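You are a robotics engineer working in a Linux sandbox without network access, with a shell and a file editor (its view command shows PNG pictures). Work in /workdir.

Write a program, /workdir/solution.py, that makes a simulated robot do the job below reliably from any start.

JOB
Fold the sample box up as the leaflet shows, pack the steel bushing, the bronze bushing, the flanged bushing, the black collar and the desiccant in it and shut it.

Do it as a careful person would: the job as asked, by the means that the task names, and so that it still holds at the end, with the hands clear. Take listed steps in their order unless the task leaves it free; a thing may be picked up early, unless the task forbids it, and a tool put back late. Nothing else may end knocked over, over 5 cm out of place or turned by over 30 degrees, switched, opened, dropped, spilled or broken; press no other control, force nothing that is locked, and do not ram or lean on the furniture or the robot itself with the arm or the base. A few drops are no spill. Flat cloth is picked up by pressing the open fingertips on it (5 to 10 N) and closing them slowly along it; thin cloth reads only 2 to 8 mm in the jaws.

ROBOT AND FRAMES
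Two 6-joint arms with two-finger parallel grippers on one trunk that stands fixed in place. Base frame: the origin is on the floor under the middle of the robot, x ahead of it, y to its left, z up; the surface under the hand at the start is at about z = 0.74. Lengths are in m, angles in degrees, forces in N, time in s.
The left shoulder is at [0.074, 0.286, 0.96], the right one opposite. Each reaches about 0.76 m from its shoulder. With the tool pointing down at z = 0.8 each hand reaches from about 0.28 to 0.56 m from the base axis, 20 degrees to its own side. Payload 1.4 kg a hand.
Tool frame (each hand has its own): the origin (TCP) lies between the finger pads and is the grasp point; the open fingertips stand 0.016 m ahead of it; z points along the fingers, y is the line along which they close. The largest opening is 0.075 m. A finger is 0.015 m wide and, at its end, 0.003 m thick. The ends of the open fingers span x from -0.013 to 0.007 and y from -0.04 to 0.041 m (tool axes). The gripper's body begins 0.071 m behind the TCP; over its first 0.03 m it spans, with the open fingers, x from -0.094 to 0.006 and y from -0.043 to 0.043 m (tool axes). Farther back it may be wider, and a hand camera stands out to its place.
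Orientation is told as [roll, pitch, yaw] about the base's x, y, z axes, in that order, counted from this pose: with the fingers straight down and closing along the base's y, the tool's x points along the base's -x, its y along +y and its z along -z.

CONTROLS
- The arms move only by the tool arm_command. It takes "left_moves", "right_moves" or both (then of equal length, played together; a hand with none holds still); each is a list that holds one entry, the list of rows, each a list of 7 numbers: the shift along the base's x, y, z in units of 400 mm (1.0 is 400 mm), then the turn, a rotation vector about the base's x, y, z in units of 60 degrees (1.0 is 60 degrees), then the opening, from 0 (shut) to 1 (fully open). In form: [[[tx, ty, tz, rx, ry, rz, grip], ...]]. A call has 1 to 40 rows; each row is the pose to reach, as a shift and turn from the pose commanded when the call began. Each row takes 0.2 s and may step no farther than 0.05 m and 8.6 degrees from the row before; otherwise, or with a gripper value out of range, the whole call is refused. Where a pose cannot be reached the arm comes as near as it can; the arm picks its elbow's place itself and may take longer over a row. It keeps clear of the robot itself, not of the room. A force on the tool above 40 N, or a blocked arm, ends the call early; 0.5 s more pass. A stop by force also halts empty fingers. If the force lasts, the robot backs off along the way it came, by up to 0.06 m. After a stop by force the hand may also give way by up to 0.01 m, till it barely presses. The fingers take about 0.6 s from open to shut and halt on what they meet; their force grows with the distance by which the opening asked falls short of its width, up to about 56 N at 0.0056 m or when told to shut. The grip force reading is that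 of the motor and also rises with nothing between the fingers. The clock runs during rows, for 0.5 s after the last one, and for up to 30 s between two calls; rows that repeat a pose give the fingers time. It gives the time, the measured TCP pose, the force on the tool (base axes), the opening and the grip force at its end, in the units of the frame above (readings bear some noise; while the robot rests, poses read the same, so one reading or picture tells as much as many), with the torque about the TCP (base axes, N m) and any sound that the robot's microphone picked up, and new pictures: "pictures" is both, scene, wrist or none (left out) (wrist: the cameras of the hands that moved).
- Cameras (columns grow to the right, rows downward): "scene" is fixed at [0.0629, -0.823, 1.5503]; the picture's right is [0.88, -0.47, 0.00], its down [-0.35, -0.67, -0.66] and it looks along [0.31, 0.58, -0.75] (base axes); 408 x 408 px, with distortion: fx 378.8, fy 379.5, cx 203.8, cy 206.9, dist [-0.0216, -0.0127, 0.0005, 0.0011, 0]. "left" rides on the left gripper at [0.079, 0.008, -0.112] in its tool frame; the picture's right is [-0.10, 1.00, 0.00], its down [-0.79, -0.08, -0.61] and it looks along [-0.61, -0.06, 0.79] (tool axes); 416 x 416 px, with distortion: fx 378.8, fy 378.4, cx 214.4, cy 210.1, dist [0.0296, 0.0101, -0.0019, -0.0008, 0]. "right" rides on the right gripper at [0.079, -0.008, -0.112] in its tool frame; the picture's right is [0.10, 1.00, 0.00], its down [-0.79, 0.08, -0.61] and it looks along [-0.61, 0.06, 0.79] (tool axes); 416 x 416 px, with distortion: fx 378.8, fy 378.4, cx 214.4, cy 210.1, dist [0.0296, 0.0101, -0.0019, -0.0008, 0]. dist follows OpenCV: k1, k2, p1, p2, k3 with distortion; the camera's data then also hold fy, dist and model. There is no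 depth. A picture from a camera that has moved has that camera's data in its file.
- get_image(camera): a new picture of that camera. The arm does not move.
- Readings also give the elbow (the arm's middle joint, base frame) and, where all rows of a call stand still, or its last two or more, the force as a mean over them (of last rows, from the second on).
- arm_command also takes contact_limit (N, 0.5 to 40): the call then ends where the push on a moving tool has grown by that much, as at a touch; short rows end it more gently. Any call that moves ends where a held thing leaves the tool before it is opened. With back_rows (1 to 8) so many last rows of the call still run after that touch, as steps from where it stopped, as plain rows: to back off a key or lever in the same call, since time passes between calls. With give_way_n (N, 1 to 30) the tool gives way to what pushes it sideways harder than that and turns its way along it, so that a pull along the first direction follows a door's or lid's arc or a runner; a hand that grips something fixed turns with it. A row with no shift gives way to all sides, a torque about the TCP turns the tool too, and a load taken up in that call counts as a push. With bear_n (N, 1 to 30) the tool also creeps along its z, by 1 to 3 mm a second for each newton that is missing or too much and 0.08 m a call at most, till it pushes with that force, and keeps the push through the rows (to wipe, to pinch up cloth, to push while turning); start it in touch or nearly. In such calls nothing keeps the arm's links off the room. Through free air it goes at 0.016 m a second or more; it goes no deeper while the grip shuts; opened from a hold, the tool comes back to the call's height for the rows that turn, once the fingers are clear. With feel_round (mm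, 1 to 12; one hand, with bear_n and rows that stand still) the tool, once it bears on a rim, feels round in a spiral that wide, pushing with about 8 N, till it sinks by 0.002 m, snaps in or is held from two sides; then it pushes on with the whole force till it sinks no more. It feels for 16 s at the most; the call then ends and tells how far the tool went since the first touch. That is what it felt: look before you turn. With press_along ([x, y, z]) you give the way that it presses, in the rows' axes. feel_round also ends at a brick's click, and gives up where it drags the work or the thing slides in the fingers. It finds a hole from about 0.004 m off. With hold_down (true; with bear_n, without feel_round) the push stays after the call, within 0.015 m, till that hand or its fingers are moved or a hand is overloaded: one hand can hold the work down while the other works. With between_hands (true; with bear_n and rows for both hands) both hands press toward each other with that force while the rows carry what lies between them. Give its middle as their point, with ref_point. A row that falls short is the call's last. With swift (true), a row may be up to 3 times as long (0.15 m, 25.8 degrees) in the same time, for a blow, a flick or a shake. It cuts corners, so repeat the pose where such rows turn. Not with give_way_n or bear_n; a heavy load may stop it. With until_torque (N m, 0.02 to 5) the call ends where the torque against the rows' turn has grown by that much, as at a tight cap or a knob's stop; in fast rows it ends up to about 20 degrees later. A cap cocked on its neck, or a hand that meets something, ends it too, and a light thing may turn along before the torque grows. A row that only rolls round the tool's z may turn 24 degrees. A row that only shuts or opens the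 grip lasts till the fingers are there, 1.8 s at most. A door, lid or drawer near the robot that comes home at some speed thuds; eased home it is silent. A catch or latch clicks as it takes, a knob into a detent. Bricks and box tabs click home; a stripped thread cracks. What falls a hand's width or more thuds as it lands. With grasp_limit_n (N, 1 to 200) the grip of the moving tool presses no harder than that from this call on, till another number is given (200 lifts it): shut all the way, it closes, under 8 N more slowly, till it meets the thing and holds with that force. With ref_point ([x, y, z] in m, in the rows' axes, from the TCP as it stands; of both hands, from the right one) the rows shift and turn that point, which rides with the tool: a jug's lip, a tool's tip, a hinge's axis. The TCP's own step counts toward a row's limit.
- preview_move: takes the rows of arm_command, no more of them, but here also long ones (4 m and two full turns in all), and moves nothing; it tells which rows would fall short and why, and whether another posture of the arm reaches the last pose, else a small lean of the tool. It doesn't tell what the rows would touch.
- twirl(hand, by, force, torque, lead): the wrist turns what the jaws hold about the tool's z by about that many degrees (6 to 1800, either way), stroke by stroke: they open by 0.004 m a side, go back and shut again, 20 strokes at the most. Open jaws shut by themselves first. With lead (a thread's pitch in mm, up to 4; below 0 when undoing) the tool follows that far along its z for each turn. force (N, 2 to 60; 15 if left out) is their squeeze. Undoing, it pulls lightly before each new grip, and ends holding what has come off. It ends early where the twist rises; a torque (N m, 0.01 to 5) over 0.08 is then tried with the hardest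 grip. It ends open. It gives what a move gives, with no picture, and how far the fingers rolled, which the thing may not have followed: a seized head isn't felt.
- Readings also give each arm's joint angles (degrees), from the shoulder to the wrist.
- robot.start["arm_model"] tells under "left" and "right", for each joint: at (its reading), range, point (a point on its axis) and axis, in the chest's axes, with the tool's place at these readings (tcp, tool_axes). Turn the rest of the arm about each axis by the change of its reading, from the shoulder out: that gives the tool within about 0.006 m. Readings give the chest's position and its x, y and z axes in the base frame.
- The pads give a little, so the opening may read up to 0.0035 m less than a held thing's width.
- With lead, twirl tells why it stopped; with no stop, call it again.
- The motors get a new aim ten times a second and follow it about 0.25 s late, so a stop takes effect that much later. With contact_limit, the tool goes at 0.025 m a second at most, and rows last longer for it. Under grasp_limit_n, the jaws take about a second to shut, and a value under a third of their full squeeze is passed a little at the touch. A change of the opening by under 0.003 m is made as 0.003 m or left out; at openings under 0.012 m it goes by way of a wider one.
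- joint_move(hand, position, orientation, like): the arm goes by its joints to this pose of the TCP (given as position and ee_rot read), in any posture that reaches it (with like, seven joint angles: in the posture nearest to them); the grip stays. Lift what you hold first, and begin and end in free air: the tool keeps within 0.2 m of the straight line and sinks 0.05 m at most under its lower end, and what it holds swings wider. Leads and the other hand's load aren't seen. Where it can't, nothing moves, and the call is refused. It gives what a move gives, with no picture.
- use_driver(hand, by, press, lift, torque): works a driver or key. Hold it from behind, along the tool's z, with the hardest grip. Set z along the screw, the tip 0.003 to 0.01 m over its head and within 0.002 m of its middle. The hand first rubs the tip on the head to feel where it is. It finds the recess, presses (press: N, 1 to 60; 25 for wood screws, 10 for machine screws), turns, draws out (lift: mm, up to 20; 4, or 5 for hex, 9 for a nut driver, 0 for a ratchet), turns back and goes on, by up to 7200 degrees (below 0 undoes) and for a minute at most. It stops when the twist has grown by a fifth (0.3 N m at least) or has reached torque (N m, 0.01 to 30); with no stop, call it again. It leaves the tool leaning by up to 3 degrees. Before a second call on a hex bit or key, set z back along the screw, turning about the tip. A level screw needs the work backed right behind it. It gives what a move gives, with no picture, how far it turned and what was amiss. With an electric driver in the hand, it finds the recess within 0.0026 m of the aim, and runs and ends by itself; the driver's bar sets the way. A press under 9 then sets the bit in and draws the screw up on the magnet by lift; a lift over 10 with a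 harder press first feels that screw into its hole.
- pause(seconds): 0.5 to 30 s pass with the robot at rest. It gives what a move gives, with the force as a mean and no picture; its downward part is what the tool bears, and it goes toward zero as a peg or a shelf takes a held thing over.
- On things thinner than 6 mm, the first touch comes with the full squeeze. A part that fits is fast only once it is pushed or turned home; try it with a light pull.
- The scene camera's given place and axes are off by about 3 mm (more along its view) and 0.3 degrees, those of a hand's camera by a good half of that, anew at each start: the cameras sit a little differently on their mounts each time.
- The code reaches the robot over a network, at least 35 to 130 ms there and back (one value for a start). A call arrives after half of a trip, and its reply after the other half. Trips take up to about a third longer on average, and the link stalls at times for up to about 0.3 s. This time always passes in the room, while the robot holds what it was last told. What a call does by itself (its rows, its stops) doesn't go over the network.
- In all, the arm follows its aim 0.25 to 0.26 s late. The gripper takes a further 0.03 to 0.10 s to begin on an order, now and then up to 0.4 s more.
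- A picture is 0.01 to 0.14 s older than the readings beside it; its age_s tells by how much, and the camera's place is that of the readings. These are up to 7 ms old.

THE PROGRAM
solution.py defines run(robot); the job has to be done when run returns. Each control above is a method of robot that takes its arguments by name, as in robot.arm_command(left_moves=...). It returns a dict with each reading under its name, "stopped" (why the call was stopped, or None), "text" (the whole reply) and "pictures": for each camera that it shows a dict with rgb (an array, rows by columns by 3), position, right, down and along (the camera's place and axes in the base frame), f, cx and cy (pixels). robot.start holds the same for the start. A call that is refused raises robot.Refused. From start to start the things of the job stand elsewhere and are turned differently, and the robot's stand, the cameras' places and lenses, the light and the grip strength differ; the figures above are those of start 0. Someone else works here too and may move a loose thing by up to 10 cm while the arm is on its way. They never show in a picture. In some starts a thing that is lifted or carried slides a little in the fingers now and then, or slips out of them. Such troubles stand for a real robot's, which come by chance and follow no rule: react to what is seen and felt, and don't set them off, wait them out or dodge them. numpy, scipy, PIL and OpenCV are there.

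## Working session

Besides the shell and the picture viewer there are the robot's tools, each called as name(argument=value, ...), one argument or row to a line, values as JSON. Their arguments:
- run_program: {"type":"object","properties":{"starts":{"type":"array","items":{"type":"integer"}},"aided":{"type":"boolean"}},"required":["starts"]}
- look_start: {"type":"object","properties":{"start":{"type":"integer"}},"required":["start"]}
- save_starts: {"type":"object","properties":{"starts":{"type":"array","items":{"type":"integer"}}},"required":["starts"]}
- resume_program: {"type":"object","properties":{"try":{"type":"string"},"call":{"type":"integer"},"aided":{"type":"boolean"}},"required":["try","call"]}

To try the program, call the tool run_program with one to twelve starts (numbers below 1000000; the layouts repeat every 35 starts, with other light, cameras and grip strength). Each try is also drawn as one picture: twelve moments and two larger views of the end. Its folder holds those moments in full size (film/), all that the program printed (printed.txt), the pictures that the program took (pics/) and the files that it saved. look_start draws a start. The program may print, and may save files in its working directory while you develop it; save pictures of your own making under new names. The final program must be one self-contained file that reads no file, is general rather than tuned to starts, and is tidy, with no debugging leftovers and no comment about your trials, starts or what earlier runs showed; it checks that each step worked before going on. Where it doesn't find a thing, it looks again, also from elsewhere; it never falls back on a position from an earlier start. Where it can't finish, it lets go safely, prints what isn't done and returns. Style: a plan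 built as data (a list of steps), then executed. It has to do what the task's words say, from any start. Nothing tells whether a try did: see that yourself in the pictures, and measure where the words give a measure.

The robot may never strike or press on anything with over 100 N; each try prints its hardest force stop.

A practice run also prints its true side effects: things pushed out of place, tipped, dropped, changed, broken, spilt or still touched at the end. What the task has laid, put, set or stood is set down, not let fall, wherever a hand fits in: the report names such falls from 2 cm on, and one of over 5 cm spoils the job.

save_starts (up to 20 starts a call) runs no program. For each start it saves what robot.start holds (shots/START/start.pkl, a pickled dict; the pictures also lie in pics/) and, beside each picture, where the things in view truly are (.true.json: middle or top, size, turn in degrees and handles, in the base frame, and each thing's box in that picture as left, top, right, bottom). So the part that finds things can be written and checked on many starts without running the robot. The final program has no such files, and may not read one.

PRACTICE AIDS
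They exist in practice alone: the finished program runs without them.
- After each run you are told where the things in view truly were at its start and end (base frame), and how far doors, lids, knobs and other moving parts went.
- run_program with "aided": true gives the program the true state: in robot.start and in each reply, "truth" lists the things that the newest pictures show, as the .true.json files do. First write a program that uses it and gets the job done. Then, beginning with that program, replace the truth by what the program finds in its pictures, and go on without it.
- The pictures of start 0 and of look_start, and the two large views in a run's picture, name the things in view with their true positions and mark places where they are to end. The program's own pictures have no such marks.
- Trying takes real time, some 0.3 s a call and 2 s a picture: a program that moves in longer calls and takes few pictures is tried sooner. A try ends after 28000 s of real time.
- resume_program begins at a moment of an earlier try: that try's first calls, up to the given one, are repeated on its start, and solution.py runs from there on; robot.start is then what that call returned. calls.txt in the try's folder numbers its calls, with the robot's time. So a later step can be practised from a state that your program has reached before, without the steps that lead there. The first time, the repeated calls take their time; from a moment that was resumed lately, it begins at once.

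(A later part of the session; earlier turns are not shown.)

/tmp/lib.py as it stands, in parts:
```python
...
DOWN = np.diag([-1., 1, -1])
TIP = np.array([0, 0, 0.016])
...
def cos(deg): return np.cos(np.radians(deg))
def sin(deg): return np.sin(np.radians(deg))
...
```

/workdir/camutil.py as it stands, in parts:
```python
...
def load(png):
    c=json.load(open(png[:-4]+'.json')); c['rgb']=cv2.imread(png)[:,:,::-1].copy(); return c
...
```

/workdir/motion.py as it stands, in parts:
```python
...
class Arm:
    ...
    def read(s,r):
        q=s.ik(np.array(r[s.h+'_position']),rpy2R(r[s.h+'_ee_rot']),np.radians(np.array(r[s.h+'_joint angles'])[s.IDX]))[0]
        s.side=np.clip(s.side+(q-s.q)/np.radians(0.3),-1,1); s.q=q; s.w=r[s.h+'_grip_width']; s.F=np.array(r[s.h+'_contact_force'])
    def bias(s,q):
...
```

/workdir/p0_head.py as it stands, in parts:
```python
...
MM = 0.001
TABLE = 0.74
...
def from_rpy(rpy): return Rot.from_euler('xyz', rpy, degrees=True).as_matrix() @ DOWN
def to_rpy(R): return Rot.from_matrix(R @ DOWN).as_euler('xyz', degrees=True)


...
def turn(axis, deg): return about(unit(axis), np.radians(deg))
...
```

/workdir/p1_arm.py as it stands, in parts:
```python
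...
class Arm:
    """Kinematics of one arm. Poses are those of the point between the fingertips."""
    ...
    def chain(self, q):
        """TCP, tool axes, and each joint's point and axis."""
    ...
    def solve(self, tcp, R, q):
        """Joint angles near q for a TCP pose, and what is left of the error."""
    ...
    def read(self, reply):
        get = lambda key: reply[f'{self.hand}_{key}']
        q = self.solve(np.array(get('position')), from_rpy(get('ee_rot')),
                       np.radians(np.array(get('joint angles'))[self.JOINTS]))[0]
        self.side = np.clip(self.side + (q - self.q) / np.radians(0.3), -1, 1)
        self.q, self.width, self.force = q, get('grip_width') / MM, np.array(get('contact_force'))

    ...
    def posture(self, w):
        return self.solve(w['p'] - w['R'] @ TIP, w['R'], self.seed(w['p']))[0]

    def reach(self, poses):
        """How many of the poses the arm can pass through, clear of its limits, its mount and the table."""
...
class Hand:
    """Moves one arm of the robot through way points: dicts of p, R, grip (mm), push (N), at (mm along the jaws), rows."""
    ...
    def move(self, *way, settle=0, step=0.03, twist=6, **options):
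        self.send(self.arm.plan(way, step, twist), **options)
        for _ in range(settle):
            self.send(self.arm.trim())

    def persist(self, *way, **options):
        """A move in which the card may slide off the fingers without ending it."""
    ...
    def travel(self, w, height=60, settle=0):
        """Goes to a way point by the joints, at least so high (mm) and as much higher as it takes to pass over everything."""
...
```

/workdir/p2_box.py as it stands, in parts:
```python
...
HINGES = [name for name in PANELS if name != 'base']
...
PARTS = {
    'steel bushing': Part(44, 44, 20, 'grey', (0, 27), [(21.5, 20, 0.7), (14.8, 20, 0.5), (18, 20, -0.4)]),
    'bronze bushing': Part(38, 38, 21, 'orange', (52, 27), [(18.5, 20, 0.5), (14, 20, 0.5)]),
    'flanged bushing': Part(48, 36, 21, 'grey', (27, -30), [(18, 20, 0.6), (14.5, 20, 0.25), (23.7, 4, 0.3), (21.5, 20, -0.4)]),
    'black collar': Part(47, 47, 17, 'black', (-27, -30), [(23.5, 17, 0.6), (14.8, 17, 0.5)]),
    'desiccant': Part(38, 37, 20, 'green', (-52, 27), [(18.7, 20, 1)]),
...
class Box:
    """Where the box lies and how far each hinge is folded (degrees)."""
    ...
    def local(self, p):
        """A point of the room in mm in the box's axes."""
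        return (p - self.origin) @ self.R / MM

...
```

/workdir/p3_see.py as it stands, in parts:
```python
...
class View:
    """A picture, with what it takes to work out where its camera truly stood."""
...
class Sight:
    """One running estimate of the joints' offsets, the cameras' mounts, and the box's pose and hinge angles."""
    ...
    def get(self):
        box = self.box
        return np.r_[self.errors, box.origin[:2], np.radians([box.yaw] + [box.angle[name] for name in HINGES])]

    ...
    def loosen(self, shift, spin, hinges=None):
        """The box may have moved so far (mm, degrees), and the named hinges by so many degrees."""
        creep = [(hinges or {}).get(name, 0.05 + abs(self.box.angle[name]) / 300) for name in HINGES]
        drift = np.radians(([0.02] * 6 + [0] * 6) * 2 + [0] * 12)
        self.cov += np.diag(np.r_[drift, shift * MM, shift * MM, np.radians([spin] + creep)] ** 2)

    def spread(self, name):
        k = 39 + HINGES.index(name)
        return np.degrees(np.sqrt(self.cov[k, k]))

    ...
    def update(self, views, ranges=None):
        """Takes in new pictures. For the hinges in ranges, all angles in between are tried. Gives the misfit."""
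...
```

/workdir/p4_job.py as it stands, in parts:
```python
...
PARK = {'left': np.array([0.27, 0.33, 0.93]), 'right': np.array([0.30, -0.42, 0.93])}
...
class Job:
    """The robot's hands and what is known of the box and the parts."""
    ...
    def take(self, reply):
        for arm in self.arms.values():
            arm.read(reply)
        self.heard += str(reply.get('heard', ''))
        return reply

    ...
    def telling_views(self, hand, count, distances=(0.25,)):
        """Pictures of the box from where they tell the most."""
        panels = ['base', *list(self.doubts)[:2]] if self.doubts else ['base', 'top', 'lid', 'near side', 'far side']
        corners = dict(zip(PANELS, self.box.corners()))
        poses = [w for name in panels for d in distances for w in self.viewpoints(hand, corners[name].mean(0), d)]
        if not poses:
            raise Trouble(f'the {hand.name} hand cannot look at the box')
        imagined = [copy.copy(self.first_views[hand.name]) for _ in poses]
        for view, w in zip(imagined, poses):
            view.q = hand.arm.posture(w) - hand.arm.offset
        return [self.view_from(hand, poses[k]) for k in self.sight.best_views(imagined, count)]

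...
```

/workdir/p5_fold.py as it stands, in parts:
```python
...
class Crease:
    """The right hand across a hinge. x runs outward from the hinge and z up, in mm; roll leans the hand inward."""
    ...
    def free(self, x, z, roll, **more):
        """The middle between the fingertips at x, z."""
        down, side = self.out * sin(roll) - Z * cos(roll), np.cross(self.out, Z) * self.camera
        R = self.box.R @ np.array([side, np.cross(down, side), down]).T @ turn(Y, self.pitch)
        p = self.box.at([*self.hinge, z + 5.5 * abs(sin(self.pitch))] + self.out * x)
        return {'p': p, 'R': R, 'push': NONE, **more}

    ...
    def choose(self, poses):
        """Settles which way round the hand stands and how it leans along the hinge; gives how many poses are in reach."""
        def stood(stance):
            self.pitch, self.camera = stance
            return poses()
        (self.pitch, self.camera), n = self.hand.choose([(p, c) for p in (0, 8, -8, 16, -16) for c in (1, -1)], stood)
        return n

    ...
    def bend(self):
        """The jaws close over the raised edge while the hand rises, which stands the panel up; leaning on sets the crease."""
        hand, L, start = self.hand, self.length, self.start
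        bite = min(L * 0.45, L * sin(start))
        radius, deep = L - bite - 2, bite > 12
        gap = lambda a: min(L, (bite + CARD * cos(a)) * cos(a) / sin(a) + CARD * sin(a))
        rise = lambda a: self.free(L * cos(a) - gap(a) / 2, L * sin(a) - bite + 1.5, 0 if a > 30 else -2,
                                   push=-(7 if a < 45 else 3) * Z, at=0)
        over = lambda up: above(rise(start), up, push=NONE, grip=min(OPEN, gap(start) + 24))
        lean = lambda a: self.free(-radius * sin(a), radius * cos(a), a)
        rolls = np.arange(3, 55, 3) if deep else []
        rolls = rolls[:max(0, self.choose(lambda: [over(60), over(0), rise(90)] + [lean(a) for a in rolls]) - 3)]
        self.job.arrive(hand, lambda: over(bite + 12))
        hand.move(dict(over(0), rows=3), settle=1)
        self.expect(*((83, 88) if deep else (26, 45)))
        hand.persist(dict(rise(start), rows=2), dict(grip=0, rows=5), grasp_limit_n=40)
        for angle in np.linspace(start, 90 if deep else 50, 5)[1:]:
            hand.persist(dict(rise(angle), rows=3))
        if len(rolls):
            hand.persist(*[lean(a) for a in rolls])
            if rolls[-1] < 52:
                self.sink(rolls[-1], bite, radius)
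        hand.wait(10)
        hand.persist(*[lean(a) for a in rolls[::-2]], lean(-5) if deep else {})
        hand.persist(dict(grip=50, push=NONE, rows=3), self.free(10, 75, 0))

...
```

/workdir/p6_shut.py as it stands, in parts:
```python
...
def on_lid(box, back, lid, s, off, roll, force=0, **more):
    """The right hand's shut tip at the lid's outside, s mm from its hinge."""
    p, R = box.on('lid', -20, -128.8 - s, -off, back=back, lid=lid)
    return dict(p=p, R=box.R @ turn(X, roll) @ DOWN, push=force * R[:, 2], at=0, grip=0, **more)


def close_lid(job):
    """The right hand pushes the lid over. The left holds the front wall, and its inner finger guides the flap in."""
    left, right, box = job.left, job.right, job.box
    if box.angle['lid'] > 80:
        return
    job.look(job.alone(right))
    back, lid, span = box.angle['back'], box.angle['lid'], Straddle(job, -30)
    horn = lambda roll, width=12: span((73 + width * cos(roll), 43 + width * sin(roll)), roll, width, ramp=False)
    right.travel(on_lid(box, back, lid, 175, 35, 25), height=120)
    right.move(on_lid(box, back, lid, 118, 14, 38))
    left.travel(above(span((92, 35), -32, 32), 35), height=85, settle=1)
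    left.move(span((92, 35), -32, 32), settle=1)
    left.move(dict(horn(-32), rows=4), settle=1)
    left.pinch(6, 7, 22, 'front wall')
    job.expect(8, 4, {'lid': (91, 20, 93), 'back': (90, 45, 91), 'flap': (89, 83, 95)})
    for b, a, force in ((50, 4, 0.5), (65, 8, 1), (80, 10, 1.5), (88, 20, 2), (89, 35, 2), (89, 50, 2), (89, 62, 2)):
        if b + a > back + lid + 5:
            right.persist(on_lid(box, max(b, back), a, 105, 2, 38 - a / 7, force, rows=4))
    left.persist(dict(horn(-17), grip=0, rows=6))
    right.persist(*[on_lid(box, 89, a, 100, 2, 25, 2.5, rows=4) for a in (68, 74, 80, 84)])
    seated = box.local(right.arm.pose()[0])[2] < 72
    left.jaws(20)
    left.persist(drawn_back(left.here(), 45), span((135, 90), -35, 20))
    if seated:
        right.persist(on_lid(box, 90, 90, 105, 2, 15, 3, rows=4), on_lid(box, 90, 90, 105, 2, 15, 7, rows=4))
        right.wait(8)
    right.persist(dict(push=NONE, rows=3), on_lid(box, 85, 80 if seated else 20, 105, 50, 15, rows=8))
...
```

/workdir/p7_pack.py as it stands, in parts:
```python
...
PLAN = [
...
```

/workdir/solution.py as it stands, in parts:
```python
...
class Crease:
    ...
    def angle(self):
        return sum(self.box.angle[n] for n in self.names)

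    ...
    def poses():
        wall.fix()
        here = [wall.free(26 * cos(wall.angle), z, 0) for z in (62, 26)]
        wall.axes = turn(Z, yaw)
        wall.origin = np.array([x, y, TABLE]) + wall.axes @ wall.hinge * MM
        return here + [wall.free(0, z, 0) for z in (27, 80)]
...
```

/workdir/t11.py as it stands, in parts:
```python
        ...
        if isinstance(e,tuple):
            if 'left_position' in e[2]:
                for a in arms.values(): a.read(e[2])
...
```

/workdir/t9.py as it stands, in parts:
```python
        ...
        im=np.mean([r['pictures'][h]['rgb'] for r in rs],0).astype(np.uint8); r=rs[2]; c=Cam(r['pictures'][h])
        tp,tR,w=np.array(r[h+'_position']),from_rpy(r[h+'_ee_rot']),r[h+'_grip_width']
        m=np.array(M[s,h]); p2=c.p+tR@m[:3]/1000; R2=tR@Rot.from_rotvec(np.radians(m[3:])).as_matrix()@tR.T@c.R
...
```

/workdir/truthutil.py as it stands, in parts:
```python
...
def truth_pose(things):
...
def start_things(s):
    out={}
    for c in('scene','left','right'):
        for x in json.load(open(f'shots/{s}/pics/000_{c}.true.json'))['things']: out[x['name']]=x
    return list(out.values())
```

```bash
    hand.persist(dict(on_wall_top(box, 0, 51), push=-22 * Z, at=0, rows=6), dict(rows=10))
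    hand.persist(dict(push=NONE, rows=3), on_wall_top(box, 0, 90))
    job.expect(2, 1, {'lid': (91, 20, 93), 'front': (89, 45, 91)})
    job.look(hand)
    if min(box.angle['lid'], box.angle['front']) < 83:
        raise Trouble('the box has come open')
EOF
cat > p7_pack.py <<'EOF'


# ---------------------------------------------------------------- packing

def grasp(job, hand, name, xy, tilt, spare, floor=0, headings=None):
    """The best way for a hand, tilted so far, to stand round a part at xy with spare mm in the jaws; None if there is none."""
    part, best = PARTS[name], (3, None)
    ahead = 4 if tilt < 45 else -2
    for heading in headings or hand.arm.bearing(xy) + np.array([0, 15, -15, 30, -30, 50, -50, 70, -70, 90, -90]):
        z = floor + 6 + (part.diameter - part.waist) / 4 + 5.5 * sin(tilt) + ahead * cos(tilt) + max(0, tilt - 44)
        w = drawn_back(dict(p=np.array([*xy, TABLE + z * MM]), R=facing(heading, tilt), push=NONE), -ahead)
        if hand.arm.reach([above(w, 65 if floor else 32), w]) == 2:
            room = min(10, job.room(w, part.diameter + spare, name))
            best = max(best, (room, w), key=lambda entry: entry[0])
            if room == 10:
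                break
    return best[1]


def in_the_way(job, xy):
    """Whether a part there would meet the box's front or the left hand at work on it."""
    return FAR_X - 0.13 < xy[0] < FAR_X + 0.14 and xy[1] < WALLED_Y + (0.22 if xy[0] < FAR_X + 0.02 else 0.19)


def free_spots(job, name, spots):
    """Those of the spots that leave room round a part, the roomiest first."""
    room = lambda xy: min([np.linalg.norm(xy - other) for n, other in job.parts.items() if n != name] + [0.12])
    return sorted((xy for xy in np.array(spots) if room(xy) > 0.07), key=lambda xy: -room(xy))


def plan_carry(job, name, goals, hands, floor=0):
    """A hand, how it takes the part, and how it sets it down at the first of the goals that it can; or None."""
    headings = [job.box.yaw + swing for swing in (0, 15, -15)] if floor else None
    for tilt in (0, 10, 20) if floor else (0, 10, 20, 30, 38, 44, 48):
        for hand in hands:
            pick = grasp(job, hand, name, job.parts[name], tilt, 24)
            for goal in goals if pick else []:
                place = grasp(job, hand, name, goal, tilt, 9 if floor else 20, floor, headings)
                if place:
                    return hand, pick, place, goal
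    return None


def carry(job, name, hand, pick, place, goal, floor=0):
    """Takes a part to the goal. Gives whether it is seen to stand there; else its place is known anew or not at all."""
    part, xy, height = PARTS[name], job.parts[name], 72 if floor else 42
    job.alone(hand).travel(above(pick, 32, grip=part.diameter + 24), height=42, settle=1)
    seen = job.spot_parts([job.view(hand.name)], [name]).get(name)
    if seen is None or np.linalg.norm(seen - xy) > 0.015:
        del job.parts[name]
        return False
    pick = dict(pick, p=pick['p'] + [*(seen - xy), 0])
    hand.move(above(pick, 20), dict(pick, rows=3), settle=1)
    del job.parts[name]
    try:
        hand.pinch(40, part.waist - 5, part.waist + 4, name)
        hand.travel(above(place, height - (place['p'][2] - TABLE) / MM), height, settle=1)
        hand.move(above(place, 8), settle=1)
    except Trouble:
        if hand.arm.width > part.waist - 5 and np.linalg.norm(hand.arm.pose()[0] - pick['p']) > 0.01:
            hand.travel(pick, height)
        hand.jaws(part.diameter + 8)
        hand.move(above(hand.here(), 50, rough=True))
        return False
    hand.persist(dict(place, push=-1.5 * Z, at=0, rows=3))
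    hand.jaws(part.waist + (9 if floor else 20))
    hand.persist(above(place, 62 if floor else 40, rough=True, rows=4))
    seen = job.spot_parts([job.view(hand.name)], [name], TABLE + floor * MM).get(name)
    if seen is not None:
        job.parts[name] = seen
    return seen is not None and np.linalg.norm(seen - goal) < 0.02


def clear_the_way(job):
    """Finds the parts, and sets aside those that stand where the box's front is to be worked on."""
    spots = [(x, y) for y in np.arange(0.04, 0.3, 0.04) for x in np.arange(0.32, 0.55, 0.04)]
    job.survey()
    for name in PARTS:
        for _ in range(3):
            if name in job.parts and in_the_way(job, job.parts[name]):
                plan = plan_carry(job, name, free_spots(job, name, spots), [job.left])
                if plan and not carry(job, name, *plan):
                    job.survey()


def look_inside(job):
    """Notes which parts stand in the box."""
    hand, box = job.alone(job.right), job.box
    poses = list(job.viewpoints(hand, box.at(0, 0, 20), 0.25))
    inside = job.spot_parts([job.view_from(hand, w) for w in poses[:3]], list(PARTS), TABLE + CARD * MM)
    job.parts = {**{name: xy for name, xy in job.parts.items() if name not in job.packed}, **inside}
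    job.packed = list(inside)


def pack(job, name):
    """The right hand puts the part in its place; a part beyond its reach is first set down nearer."""
    relay = [(x, y) for x in np.arange(0.36, 0.47, 0.025) for y in np.arange(-0.06, 0.07, 0.025) if np.hypot(x - 0.06, y + 0.3) < 0.47]
    for _ in range(7):
        if name not in job.parts:
            look_inside(job)
        if name in job.packed:
            return
        if name not in job.parts:
            job.survey()
        if name not in job.parts:
            raise Trouble(f'the {name} is not to be seen')
        slots = [job.box.at(*part.slot, 0)[:2] for part in (PARTS[name], *PARTS.values())]
        slots = [xy for xy in slots if all(np.linalg.norm(xy - job.parts[n]) > 0.046 for n in job.packed)]
        plan = plan_carry(job, name, slots, [job.right], CARD)
        if plan:
            if carry(job, name, *plan, CARD):
                return job.packed.append(name)
            job.parts.pop(name, None)
            continue
        plan = plan_carry(job, name, free_spots(job, name, relay), [job.left, job.right])
        if not plan:
            raise Trouble(f'the {name} is out of reach')
        carry(job, name, *plan)
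    raise Trouble(f'the {name} does not get into the box')


def check_contents(job):
    look_inside(job)
    for name in PARTS:
        if name not in job.packed:
            pack(job, name)


def clear_hands(job):
    job.park(job.left)
    job.park(job.right)


# ---------------------------------------------------------------- the plan

PLAN = [
    ('find the blank', find_blank),
    ('calibrate the right hand', calibrate, 'right'),
    ('square the blank', place_box, 'far', FLAT_Y),
    ('calibrate the left hand', calibrate, 'left'),
    ('find the parts', clear_the_way),
    *[(f'fold up the {side} side', fold_up, f'{side} side', FLAT_Y) for side in ('far', 'near')],
    *[(f'fold in the {side} {end} ear', fold_ear, side, end) for side in ('near', 'far') for end in ('back', 'front')],
    ('crease the inner wall', fold_up, 'inner', FLAT_Y),
    ('raise the front wall', raise_front),
    ('roll in and lock the inner wall', lock_front),
    *[(f'fold up the {name}', fold_up, name, WALLED_Y) for name in ('near wing', 'flap', 'far wing')],
    ('raise the back wall', raise_back),
    *[(f'pack the {name}', pack, name) for name in PARTS],
    ('check the contents', check_contents),
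    ('shut the lid', close_lid),
    ('press the front wall home', press_home),
    ('take the hands clear', clear_hands),
]


def attempt(job, step, arguments, tries=3):
    """Does a step; after a trouble it lets go, looks at the box and begins the step anew. Gives the last trouble, if it fails."""
    trouble = None
    for _ in range(tries):
        try:
            if trouble and step not in (find_blank, calibrate):
                job.expect(8, 3)
                job.look(job.right, 3)
            return step(job, *arguments)
        except (Trouble, job.robot.Refused) as error:
            trouble = error
            job.let_go()
    return trouble


def run(robot):
    job = Job(robot)
    for number, (_, step, *arguments) in enumerate(PLAN):
        trouble = attempt(job, step, arguments)
        if trouble:
            print(f'Stopped: {trouble}. Not done: ' + '; '.join(entry[0] for entry in PLAN[number:]) + '.')
            return
EOF
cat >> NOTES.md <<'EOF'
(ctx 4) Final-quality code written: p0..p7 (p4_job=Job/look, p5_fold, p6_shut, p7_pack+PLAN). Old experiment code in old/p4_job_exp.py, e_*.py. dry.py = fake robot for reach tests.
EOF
```

```text
(no output)
```

```bash
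cd /workdir && df -h . | tail -1 && cat > dev.py <<'EOF'


# ================================================================ DEV ONLY
import pickle, time, traceback, os
np.set_printoptions(precision=1,suppress=True,linewidth=200)
TN={'right side':'near side','left side':'far side','right front ear':'near front ear','left front ear':'far front ear','right back ear':'near back ear','left back ear':'far back ear','front wall':'front','wall top':'top','inner wall':'inner','back wall':'back','lid':'lid','right lid wing':'near wing','left lid wing':'far wing','lid flap':'flap'}
SHORT={'near side':'ns','far side':'fs','near front ear':'nfe','far front ear':'ffe','near back ear':'nbe','far back ear':'fbe','front':'fr','top':'top','inner':'in','back':'bk','lid':'lid','near wing':'nw','far wing':'fw','flap':'fl'}
TRUE=Box(); TRUE.tilt=0; TRUE.parts={}; TRUE.seen=[]; TRUE.time=0; LOG=[]; SEEN=[]; T0=time.process_time()
def log(*a):
    with open('log.txt','a') as f: print('%4d'%TRUE.time,*a,file=f)
def truth_into(box,things):
    d={x['name']:x for x in things or []}; box.seen=[]
    box.parts.update({n:(np.array(d[n]['centre']),d[n].get('tilt')) for n in PARTS if n in d})
    for k,v in TN.items():
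        if 'sample box '+k in d: box.angle[v]=d['sample box '+k]['now']; box.seen.append(v)
    if 'sample box' not in d: return
    box.tilt=d['sample box']['tilt']; A=[[0,0]];B=[d['sample box']['centre'][:2]]
    for k,v in {'back wall':[0,-.0816],'front wall':[0,.0816],'right side':[-.0965,0],'left side':[.0965,0]}.items():
        if 'sample box '+k in d: A.append(v);B.append(d['sample box '+k]['pivot'][:2])
    A=np.array(A)@[1,1j];B=np.array(B)@[1,1j]
    r=np.sum((B-B.mean())*np.conj(A-A.mean())) if len(A)>2 else np.exp(1j*np.radians(d['sample box']['yaw']-180))
    r/=abs(r); t=B.mean()-r*A.mean(); box.origin=np.array([t.real,t.imag,TABLE]); box.yaw=np.degrees(np.angle(r))
def state(box,names=None):
    return '|%.0f %.0f %.1f %d| '%(*box.origin[:2]*1000,box.yaw,getattr(box,'tilt',0))+' '.join('%s=%.0f'%(SHORT[k],box.angle[k]) for k in (names or HINGES) if names or abs(box.angle[k])>1.5)
class Spy:
    def __init__(s,robot): s.r,s.start,s.Refused,s.n=robot,robot.start,robot.Refused,0
    def __getattr__(s,name):
        def call(**k):
            s.n+=1; r=getattr(s.r,name)(**k); TRUE.time=r.get('time_s',TRUE.time); truth_into(TRUE,r.get('truth'))
            if r.get('heard'): log('  heard',r['heard'])
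            cut=r.get('stopped') or next((r[x] for x in r if 'reach' in x),None)
            if cut: log('  cut',[f.name for f in traceback.extract_stack()[-6:-3]],str(cut)[:150])
            if name=='arm_command':
                h='left' if 'left_moves' in k else 'right'; job=s.job; b=TRUE if 'truth' in r else job.box
                with open('trace.txt','a') as f: print(s.n,'%.0f'%TRUE.time,h[0],'/'.join('%s:%d'%(x.name,x.lineno) for x in traceback.extract_stack()[-6:-2] if x.name not in('move','persist','send','attempt','dev_attempt','run')),job.box.local(np.array(r[h+'_position'])).round().astype(int),'w%.0f'%(r[h+'_grip_width']*1000),np.round(r[h+'_contact_force']).astype(int),state(b),file=f)
            return r
        return call
_digest,_spot,_attempt,_view,_choose=Job.digest,Job.spot_parts,attempt,Job.view,Hand.choose
def dev_view(job,name):
    pic=job.robot.get_image(camera=name)['pictures'][name]; v=View(name,pic,job.arms)
    v.record=(name,dict(pic,rgb=cv2.imencode('.png',pic['rgb'])[1]),{h:(a.q.copy(),a.side.copy(),a.width) for h,a in job.arms.items()}); return v
def dev_digest(job,views):
    x,cov,doubts=job.sight.get(),job.sight.cov.copy(),dict(job.doubts); got=[]; up=job.sight.update
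    job.sight.update=lambda *a:got.append(up(*a)) or got[0]
    ok=_digest(job,views); del job.sight.update; b=job.box
    SEEN.append(dict(t=TRUE.time,x=x,cov=cov,doubts=doubts,views=[v.record for v in views],after=job.sight.get(),true=(TRUE.origin,TRUE.yaw,dict(TRUE.angle),list(TRUE.seen))))
    names=[n for n in HINGES if n in doubts or (n in TRUE.seen and abs(b.angle[n]-TRUE.angle[n])>3)] if len(views)>1 else []
    log('  see#%d'%(len(SEEN)-1),views[0].name[0]+str(len(views)),'mis%.2f'%got[0],'' if ok else 'REJECT','d%d,%d,%.1f'%(*((b.origin-TRUE.origin)[:2]*1000).round(),b.yaw-TRUE.yaw) if TRUE.seen else state(b,['lid']),
        *(['at %d,%d,%d'%(*TRUE.origin[:2]*1000,TRUE.yaw)] if names else []),*['%s=%.0f~%.0f/%.0f%s'%(SHORT[n],b.angle[n],job.sight.spread(n),TRUE.angle[n],'' if n in TRUE.seen else '?') for n in names])
    return ok
def dev_spot(job,views,names,floor=TABLE):
    f=_spot(job,views,names,floor)
    SEEN.append(dict(t=TRUE.time,x=job.sight.get(),views=[v.record for v in views[-3:]],names=names,floor=floor,parts=dict(TRUE.parts)))
    log('  parts#%d'%(len(SEEN)-1),views[0].name[0]+str(len(views)),*['%s:%s'%(n[:5],'%d,%d'%tuple((f[n]-(TRUE.parts[n][0][:2] if n in TRUE.parts else 0))*1000) if n in f else '-') for n in names]); return f
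def dev_choose(hand,options,poses):
    o,n=_choose(hand,options,poses); m=len(poses(o))
    if n<m: log('  reach',o,n,m)
    return o,n
Job.view,Job.digest,Job.spot_parts,Hand.choose=dev_view,dev_digest,dev_spot,dev_choose
def dump(job): return dict(arms={h:dict(a.__dict__) for h,a in job.arms.items()},box=dict(job.box.__dict__),errors=job.sight.errors,cov=job.sight.cov,true=dict(TRUE.__dict__),job={k:getattr(job,k) for k in('parts','doubts','heard','table_from','packed')})
def run(robot):
    first=0; robot=Spy(robot)
    if RESUME:
        folder,first=RESUME; robot.start=pickle.load(open(folder+'/start.pkl','rb')); S=pickle.load(open(f'{folder}/state{first}.pkl','rb'))
    pickle.dump(robot.start,open('start.pkl','wb')); truth_into(TRUE,robot.start.get('truth')); job=robot.job=Job(robot)
    if RESUME:
        for h,a in job.arms.items(): a.__dict__.update(S['arms'][h])
        job.box.__dict__.update(S['box']); job.sight.errors,job.sight.cov=S['errors'],S['cov']; job.__dict__.update(S['job']); TRUE.__dict__.update(S['true']); robot.n=S['n']
    def logged(step):
        def f(job,*a):
            try: return step(job,*a)
            except (Trouble,robot.Refused) as e: log('  TROUBLE',str(e)[:200]); print('%d:'%number,str(e)[:90]); raise
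        return f
    try:
        for number,(title,step,*arguments) in list(enumerate(PLAN))[first:LAST+1]:
            job.take(robot.pause(seconds=0.5)); pickle.dump(dict(dump(job),n=robot.n),open(f'state{number}.pkl','wb')); log(number,title,'call',robot.n)
            g=globals(); wrapped=logged(step); keep=g[step.__name__]
            if step.__name__ in('find_blank','calibrate'): g[step.__name__]=wrapped
            trouble=_attempt(job,wrapped,arguments,TRIES); g[step.__name__]=keep
            if trouble: print('FAILED',number,title); break
        else:
            job.take(robot.pause(seconds=0.5)); pickle.dump(dict(dump(job),n=robot.n),open(f'state{number+1}.pkl','wb')); log(number+1,'end call',robot.n)
    finally:
        pickle.dump(SEEN,open('seen.pkl','wb')); print('t%d cpu%d'%(TRUE.time,time.process_time()-T0),state(TRUE if TRUE.seen else job.box))
EOF
cat > mk.sh <<'EOF'
# sh mk.sh            -> final program;  sh mk.sh dev LAST TRIES [folder step] -> with logging
cat p0_head.py p1_arm.py p2_box.py p3_see.py p4_job.py p5_fold.py p6_shut.py p7_pack.py > solution.py
if [ "$1" = dev ]; then cat dev.py >> solution.py; echo "LAST,TRIES=${2:-99},${3:-3}" >> solution.py
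 if [ -n "$4" ]; then d=$(ls -d /workdir/runs/$4*); echo "RESUME=('$d',$5)" >> solution.py; echo $d; grep -h "^ *[0-9]* $5 " $d/log.txt; else echo "RESUME=None" >> solution.py; fi; fi
EOF
cat > dry.py <<'EOF'
import sys,pickle,time
for f in 'p0_head p1_arm p2_box p3_see p4_job p5_fold p6_shut p7_pack'.split(): exec(compile(open(f+'.py').read(),f,'exec'))
from truthutil import *
class Fake:
    class Refused(Exception): pass
    def __init__(s,n):
        s.start=pickle.load(open(f'shots/{n}/start.pkl','rb')); s.a={h:Arm(s.start,h) for h in PARK}; s.cmd={h:a.chain(a.q)[:2] for h,a in s.a.items()}; s.w={h:75 for h in PARK}; s.t=0; s.n=0; s.pics=0
    def reply(s):
        r=dict(stopped=None,heard='click'); s.n+=1
        for h,a in s.a.items():
            p,R=a.chain(a.q)[:2]; q=np.zeros(7); q[Arm.JOINTS]=np.degrees(a.q)
            r.update({h+'_position':p,h+'_ee_rot':to_rpy(R),h+'_joint angles':q,h+'_grip_width':max(9,s.w[h])*MM,h+'_contact_force':[0,0,0]})
        return r
    def go(s,h,p,R):
        a=s.a[h]; q=a.solve(p,R,a.q)[0]; a.q=q
    def arm_command(s,**k):
        h='left' if 'left_moves' in k else 'right'; p0,R0=s.cmd[h]
        for row in k[h+'_moves'][0]:
            s.cmd[h]=p0+np.array(row[:3])*0.4,Rot.from_rotvec(np.radians(np.array(row[3:6])*60)).as_matrix()@R0; s.go(h,*s.cmd[h]); s.w[h]=row[6]*75; s.t+=0.2
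        s.t+=0.7; return s.reply()
    def joint_move(s,hand,position,orientation): s.cmd[hand]=np.array(position),from_rpy(orientation); s.go(hand,*s.cmd[hand]); return s.reply()
    def pause(s,seconds): s.t+=seconds; return s.reply()
_choose=Hand.choose
def ch(hand,options,poses):
    o,n=_choose(hand,options,poses); m=len(poses(o))
    if n<m or V: print('   reach',o,n,m)
    return o,n
Hand.choose=ch
V=len(sys.argv)==2
for n in map(int,sys.argv[1:]):
    T=start_things(n); P={x['name']:np.array(x['centre'][:2]) for x in T if x['name'] in PARTS}
    for k in PARTS: P.setdefault(k,np.array([0.3,0.4]))
    def search(job,hand,swing=0):
        p,y=truth_pose(T); job.box.origin=np.array([*p,TABLE]); job.box.yaw=np.degrees(y); job.sight.loosen(5,1)
    def view(job,name): job.robot.pics+=1; return job.first_views[name]
    Job.search=search; Job.view=view; Job.digest=lambda j,v:True; Sight.find_fingertips=lambda s,v:0
    if not V: Job.look=lambda j,h,c=2:0
    def pinch(h,f,lo,hi,what): h.jaws((lo+hi)/2,f)
    Hand.pinch=pinch
    Job.spot_parts=lambda j,v,names,floor=TABLE:{k:P[k] for k in names if (np.abs(j.box.local([*P[k],TABLE])[:2])<(95,80)).all()==(floor>TABLE)}
    if '_carry' not in globals(): _carry=carry
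    def carry(job,name,hand,pick,place,goal,floor=0):
        j=Hand.jaws
        def jaws(h,w,f=None):
            if f is None: P[name]=goal
            j(h,w,f)
        Hand.jaws=jaws; ok=_carry(job,name,hand,pick,place,goal,floor); Hand.jaws=j; tilt=np.degrees(np.arccos(-pick['R'][2,2]))
        if V or not ok or tilt>35 or not job.box.angle['far side']: print('   carry',name,hand.name,'%.0f'%tilt,goal.round(2),ok)
        return ok
    r=Fake(n); job=Job(r); t=time.time()
    for k,(title,step,*a) in enumerate(PLAN):
        if V: print(k,title,'t%d n%d p%d cpu%d'%(r.t,r.n,r.pics,time.time()-t))
        try: step(job,*a)
        except Trouble as e: print(n,title,'TROUBLE',e); break
    print(n,'done t%d n%d p%d cpu%d'%(r.t,r.n,r.pics,time.time()-t))
EOF
python3 dry.py 18 2>&1 | tail -80 | cut -c1-150 | paste -sd' ' | sed 's/  */ /g' | fold -w 4000
```

```text
/dev/vda        252G  2.2G   79G   3% /
0 find the blank t0 n0 p0 cpu0 1 calibrate the right hand t6 n4 p0 cpu0 2 square the blank t53 n12 p8 cpu1 reach (-20, -50) 2 2 3 calibrate the left hand t78 n21 p12 cpu2 4 find the parts t119 n30 p20 cpu2 5 fold up the far side t133 n34 p24 cpu3 reach (0, 1) 8 8 reach (16, 1) 21 21 6 fold up the near side t232 n67 p30 cpu4 reach (8, -1) 8 8 reach (16, 1) 19 21 7 fold in the near back ear t313 n98 p36 cpu5 8 fold in the near front ear t368 n112 p39 cpu6 9 fold in the far back ear t417 n125 p42 cpu7 10 fold in the far front ear t468 n139 p45 cpu7 11 crease the inner wall t520 n153 p48 cpu8 reach (0, -1) 8 8 reach (0, -1) 21 21 12 raise the front wall t601 n182 p54 cpu9 reach (0, 1) 4 4 reach 25 3 3 13 roll in and lock the inner wall t668 n212 p60 cpu10 reach 25 3 3 14 fold up the near wing t778 n254 p63 cpu12 reach (0, 1) 8 8 reach (0, 1) 3 3 reach (16, -1) 20 21 15 fold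 up the flap t904 n298 p72 cpu13 reach (0, 1) 8 8 reach (0, 1) 3 3 reach (0, 1) 21 21 16 fold up the far wing t1037 n344 p81 cpu15 reach (0, 1) 8 8 reach (0, 1) 3 3 reach (0, 1) 21 21 17 raise the back wall t1192 n394 p90 cpu17 reach 20 24 24 18 pack the steel bushing t1253 n413 p93 cpu18 carry steel bushing left 0 [ 0.36 -0.06] True carry steel bushing right 0 [ 0.39 -0.2 ] True 19 pack the bronze bushing t1297 n439 p97 cpu19 carry bronze bushing left 0 [ 0.36 -0.06] True carry bronze bushing right 0 [ 0.44 -0.2 ] True 20 pack the flanged bushing t1339 n465 p101 cpu20 carry flanged bushing left 0 [ 0.36 -0.06] True carry flanged bushing right 0 [ 0.42 -0.26] True 21 pack the black collar t1384 n491 p105 cpu21 carry black collar left 0 [ 0.36 -0.06] True carry black collar right 0 [ 0.36 -0.26] True 22 pack the desiccant t1428 n517 p109 cpu21 carry desiccant left 20 [ 0.36 -0.06] True carry desiccant right 0 [ 0.34 -0.2 ] True 23 check the contents t1472 n543 p113 cpu22 24 shut the lid t1483 n546 p116 cpu22 reach 25 3 3 18 shut the lid TROUBLE the right arm does not reach [ 0.37 -0.508 0.907] 18 done t1490 n548 p118 cpu23
```

```bash
cd /workdir && cat > t17.py <<'EOF'
import sys; sys.argv=['x']
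exec(open('dry.py').read())
np.set_printoptions(precision=0,suppress=True,linewidth=200)
job=Job(Fake(18)); box=job.box
for name,x,y in (('far side',.39,-.29),('far side',.40,-.29),('far side',.39,-.26),('near side',.39,-.29),('near side',.425,-.29),('near side',.39,-.26),('near wing',.39,-.23),('near wing',.425,-.23),('inner',.39,-.29),('flap',.39,-.23),('far wing',.39,-.23)):
    box.origin=np.array([x,y,TABLE]); c=Crease(job,name); radius=c.length-18; o=[]
    for c.pitch in (0,8,-8,16):
        for c.camera in (1,-1):
            W=[c.free(-radius*sin(a),radius*cos(a),a) for a in np.arange(0,55,3)]; n=job.right.arm.reach(W); o.append(3*n-3)
            if c.pitch==0 and c.camera==1: q=np.degrees(job.right.arm.solve(W[min(n,18)]['p']-W[min(n,18)]['R']@TIP,W[min(n,18)]['R'],job.right.arm.posture(W[max(n-1,0)]))[0])
    print(name,x,y,o,q)
EOF
python3 t17.py
```

```text
far side 0.39 -0.29 [48, 48, 54, 51, 45, 45, 54, 54] [ 12.  37. 150. -57.  99. -83.]
far side 0.4 -0.29 [51, 51, 54, 54, 48, 48, 54, 54] [ 12.  41. 149. -63.  99. -83.]
far side 0.39 -0.26 [51, 45, 54, 48, 48, 45, 54, 54] [ 18.  41. 149. -62. 105. -79.]
near side 0.39 -0.29 [48, 45, 48, 45, 45, 45, 48, 45] [-5. 64. 77. 88. 94. 87.]
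near side 0.425 -0.29 [42, 42, 42, 42, 39, 39, 42, 39] [-5. 64. 71. 88. 93. 87.]
near side 0.39 -0.26 [48, 45, 48, 45, 45, 45, 48, 45] [-1. 64. 78. 88. 90. 90.]
near wing 0.39 -0.23 [42, 45, 39, 48, 45, -3, 36, 51] [-27.  66.  69.  87. 109.  70.]
near wing 0.425 -0.23 [36, 39, 33, 42, 39, -3, 30, 45] [-26.  66.  64.  86. 106.  69.]
inner 0.39 -0.29 [-3, 54, -3, 54, -3, 54, -3, 54] [  29.   22.  126.   32.   90. -118.]
flap 0.39 -0.23 [54, -3, 54, -3, 54, -3, 54, -3] [ -8.  46. 116.   8. 143. -13.]
far wing 0.39 -0.23 [54, 54, 54, 54, 54, 54, 54, 54] [ -22.   42.  146.  -60.   72. -103.]
```

```bash
cd /workdir && python3 - <<'EOF'
s=open('p5_fold.py').read()
s=s.replace('''        rolls = rolls[:max(0, self.choose(lambda: [over(60), over(0), rise(90)] + [lean(a) for a in rolls]) - 3)]
''','''        self.choose(lambda: [over(60), over(0), rise(90)] + [lean(a) for a in rolls[:15]])
        rolls = rolls[:hand.arm.reach([rise(90)] + [lean(a) for a in rolls]) - 1]
''')
open('p5_fold.py','w').write(s)
EOF
cat > t18.py <<'EOF'
import sys; sys.argv=['x']
exec(open('dry.py').read())
job=Job(Fake(18)); box=job.box
for x,y in ((.39,-.23),(.402,-.246),(.376,-.214)):
  box.origin=np.array([x,y,TABLE])
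  for back,lid in ((30,0),(42,0),(52,40)):
    o=[]
    for xx in (-20,-45):
      for s,off,roll in ((175,35,0),(175,35,15),(165,28,25),(165,28,38),(118,14,25),(118,14,38)):
        w=on_lid(box,back,lid,s,off,roll); w['p']=w['p']+(xx+20)*MM*X
        o.append([p for p in (0,10,20,30,-1) if p<0 or job.right.arm.reach([dict(w,R=w['R']@DOWN@turn(Y,-p)@DOWN)])][0])
    print(x,y,back,lid,o)
EOF
python3 t18.py
```

```text
0.39 -0.23 30 0 [0, 0, 0, 10, 0, 0, 0, 0, 0, 10, 0, 0]
0.39 -0.23 42 0 [0, 0, 0, 10, 0, 0, 0, 0, 0, 10, 0, 0]
0.39 -0.23 52 40 [0, 0, 0, 10, 0, 0, 0, 0, 0, 10, 0, 0]
0.402 -0.246 30 0 [0, 0, 0, 20, 0, 10, 0, 0, 0, 10, 0, 0]
0.402 -0.246 42 0 [0, 0, 10, 20, 0, 10, 0, 0, 0, 20, 0, 10]
0.402 -0.246 52 40 [0, 0, 10, 10, 0, 0, 0, 0, 0, 10, 0, 0]
0.376 -0.214 30 0 [0, 0, 0, 10, 0, 0, 0, 0, 0, 10, 0, 0]
0.376 -0.214 42 0 [0, 0, 0, 10, 0, 0, 0, 0, 0, 10, 0, 0]
0.376 -0.214 52 40 [0, 0, 0, 10, 0, 0, 0, 0, 0, 10, 0, 0]
```

```bash
cd /workdir && python3 - <<'EOF'
s=open('p6_shut.py').read()
s=s.replace('''    right.travel(on_lid(box, back, lid, 175, 35, 25), height=120)
    right.move(on_lid(box, back, lid, 118, 14, 38))
''','''    right.travel(on_lid(box, back, lid, 175, 35, 10), height=120)
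    right.move(on_lid(box, back, lid, 150, 35, 22, rough=True), on_lid(box, back, lid, 120, 22, 30, rough=True))
''')
s=s.replace('''    for b, a, force in ((50, 4, 0.5), (65, 8, 1), (80, 10, 1.5), (88, 20, 2), (89, 35, 2), (89, 50, 2), (89, 62, 2)):
        if b + a > back + lid + 5:
            right.persist(on_lid(box, max(b, back), a, 105, 2, 38 - a / 7, force, rows=4))
''','''    right.persist(*[on_lid(box, max(b, back), a, 110, 2, 34, force, rows=4, rough=True) for b, a, force in
                    ((50, 4, 0.5), (65, 8, 1), (80, 10, 1.5), (88, 20, 2), (89, 35, 2)) if b + a > back + lid + 5])
    right.persist(on_lid(box, 89, 50, 105, 2, 31, 2, rows=4), on_lid(box, 89, 62, 105, 2, 28, 2, rows=4))
''')
open('p6_shut.py','w').write(s)
EOF
python3 dry.py $(seq 0 2 34) > v/d0.txt 2>&1 & python3 dry.py $(seq 1 2 33) > v/d1.txt 2>&1; wait; cat v/d0.txt v/d1.txt | sed 's/ done.*/;/' | paste -sd' ' | sed 's/  */ /g' | cut -c1-3500
```

```text
 carry bronze bushing left 20 [0.32 0.16] True carry desiccant right 38 [ 0.36 -0.06] True 0; reach (8, 1) 17 18 carry black collar left 0 [ 0.36 -0.06] False 2; 4; carry bronze bushing left 10 [ 0.36 -0.06] False 6; carry black collar left 0 [0.52 0.12] True 8 pack the flanged bushing TROUBLE the flanged bushing is out of reach 8; reach (8, 1) 17 18 10; 12; reach (8, 1) 17 18 14; 16; 18; reach (0, 1) 17 18 carry desiccant left 44 [ 0.36 -0.06] True 20; 22; 24; 26; carry flanged bushing right 0 [ 0.42 -0.26] False 28 pack the flanged bushing TROUBLE the right arm does not reach [ 0.368 -0.235 0.86 ] 28; reach (0, 1) 17 18 30 pack the bronze bushing TROUBLE the right arm does not reach [0.357 0.099 0.779] 30; carry bronze bushing right 20 [ 0.44 -0.2 ] False 32; carry steel bushing left 0 [0.32 0.04] True carry bronze bushing left 0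 [ 0.36 -0.06] False carry desiccant left 44 [ 0.36 -0.06] True 34; 1; reach (8, 1) 17 18 carry black collar right 44 [ 0.36 -0.06] True 3; 5; carry steel bushing left 38 [ 0.36 -0.06] True 7; 9 pack the desiccant TROUBLE the right arm does not reach [0.54 0.017 0.748] 9; reach (0, 1) 17 18 11 pack the steel bushing TROUBLE the right arm does not reach [0.472 0.098 0.78 ] 11; reach (8, 1) 17 18 carry steel bushing right 0 [ 0.39 -0.2 ] False 13; reach (8, 1) 17 18 carry steel bushing left 20 [ 0.36 -0.06] False 15; reach (0, 1) 17 18 carry steel bushing right 0 [ 0.39 -0.2 ] False carry black collar left 44 [ 0.36 -0.06] True 17; reach (8, 1) 17 18 carry steel bushing right 30 [ 0.36 -0.06] False 19; reach (0, 1) 17 18 carry steel bushing left 0 [ 0.36 -0.06] False carry flanged bushing left 38 [ 0.36 -0.06] True 21; carry steel bushing right 20 [ 0.39 -0.2 ] False 23 pack the black collar TROUBLE the right arm does not reach [0.334 0.13 0.779] 23; reach (8, 1) 17 18 carry steel bushing left 0 [ 0.36 -0.06] False 25; reach (8, 1) 17 18 carry steel bushing right 10 [ 0.39 -0.2 ] False 27; carry steel bushing left 0 [ 0.36 -0.06] False 29; carry steel bushing right 20 [ 0.39 -0.2 ] False carry bronze bushing left 38 [ 0.36 -0.06] True 31; carry bronze bushing left 0 [0.52 0.2 ] True carry black collar left 0 [0.32 0.28] False carry desiccant left 20 [0.32 0.04] False carry desiccant left 20 [0.32 0.04] False carry desiccant left 20 [0.32 0.04] False carry steel bushing right 0 [ 0.39 -0.2 ] False carry flanged bushing right 20 [ 0.42 -0.26] False 33;
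```

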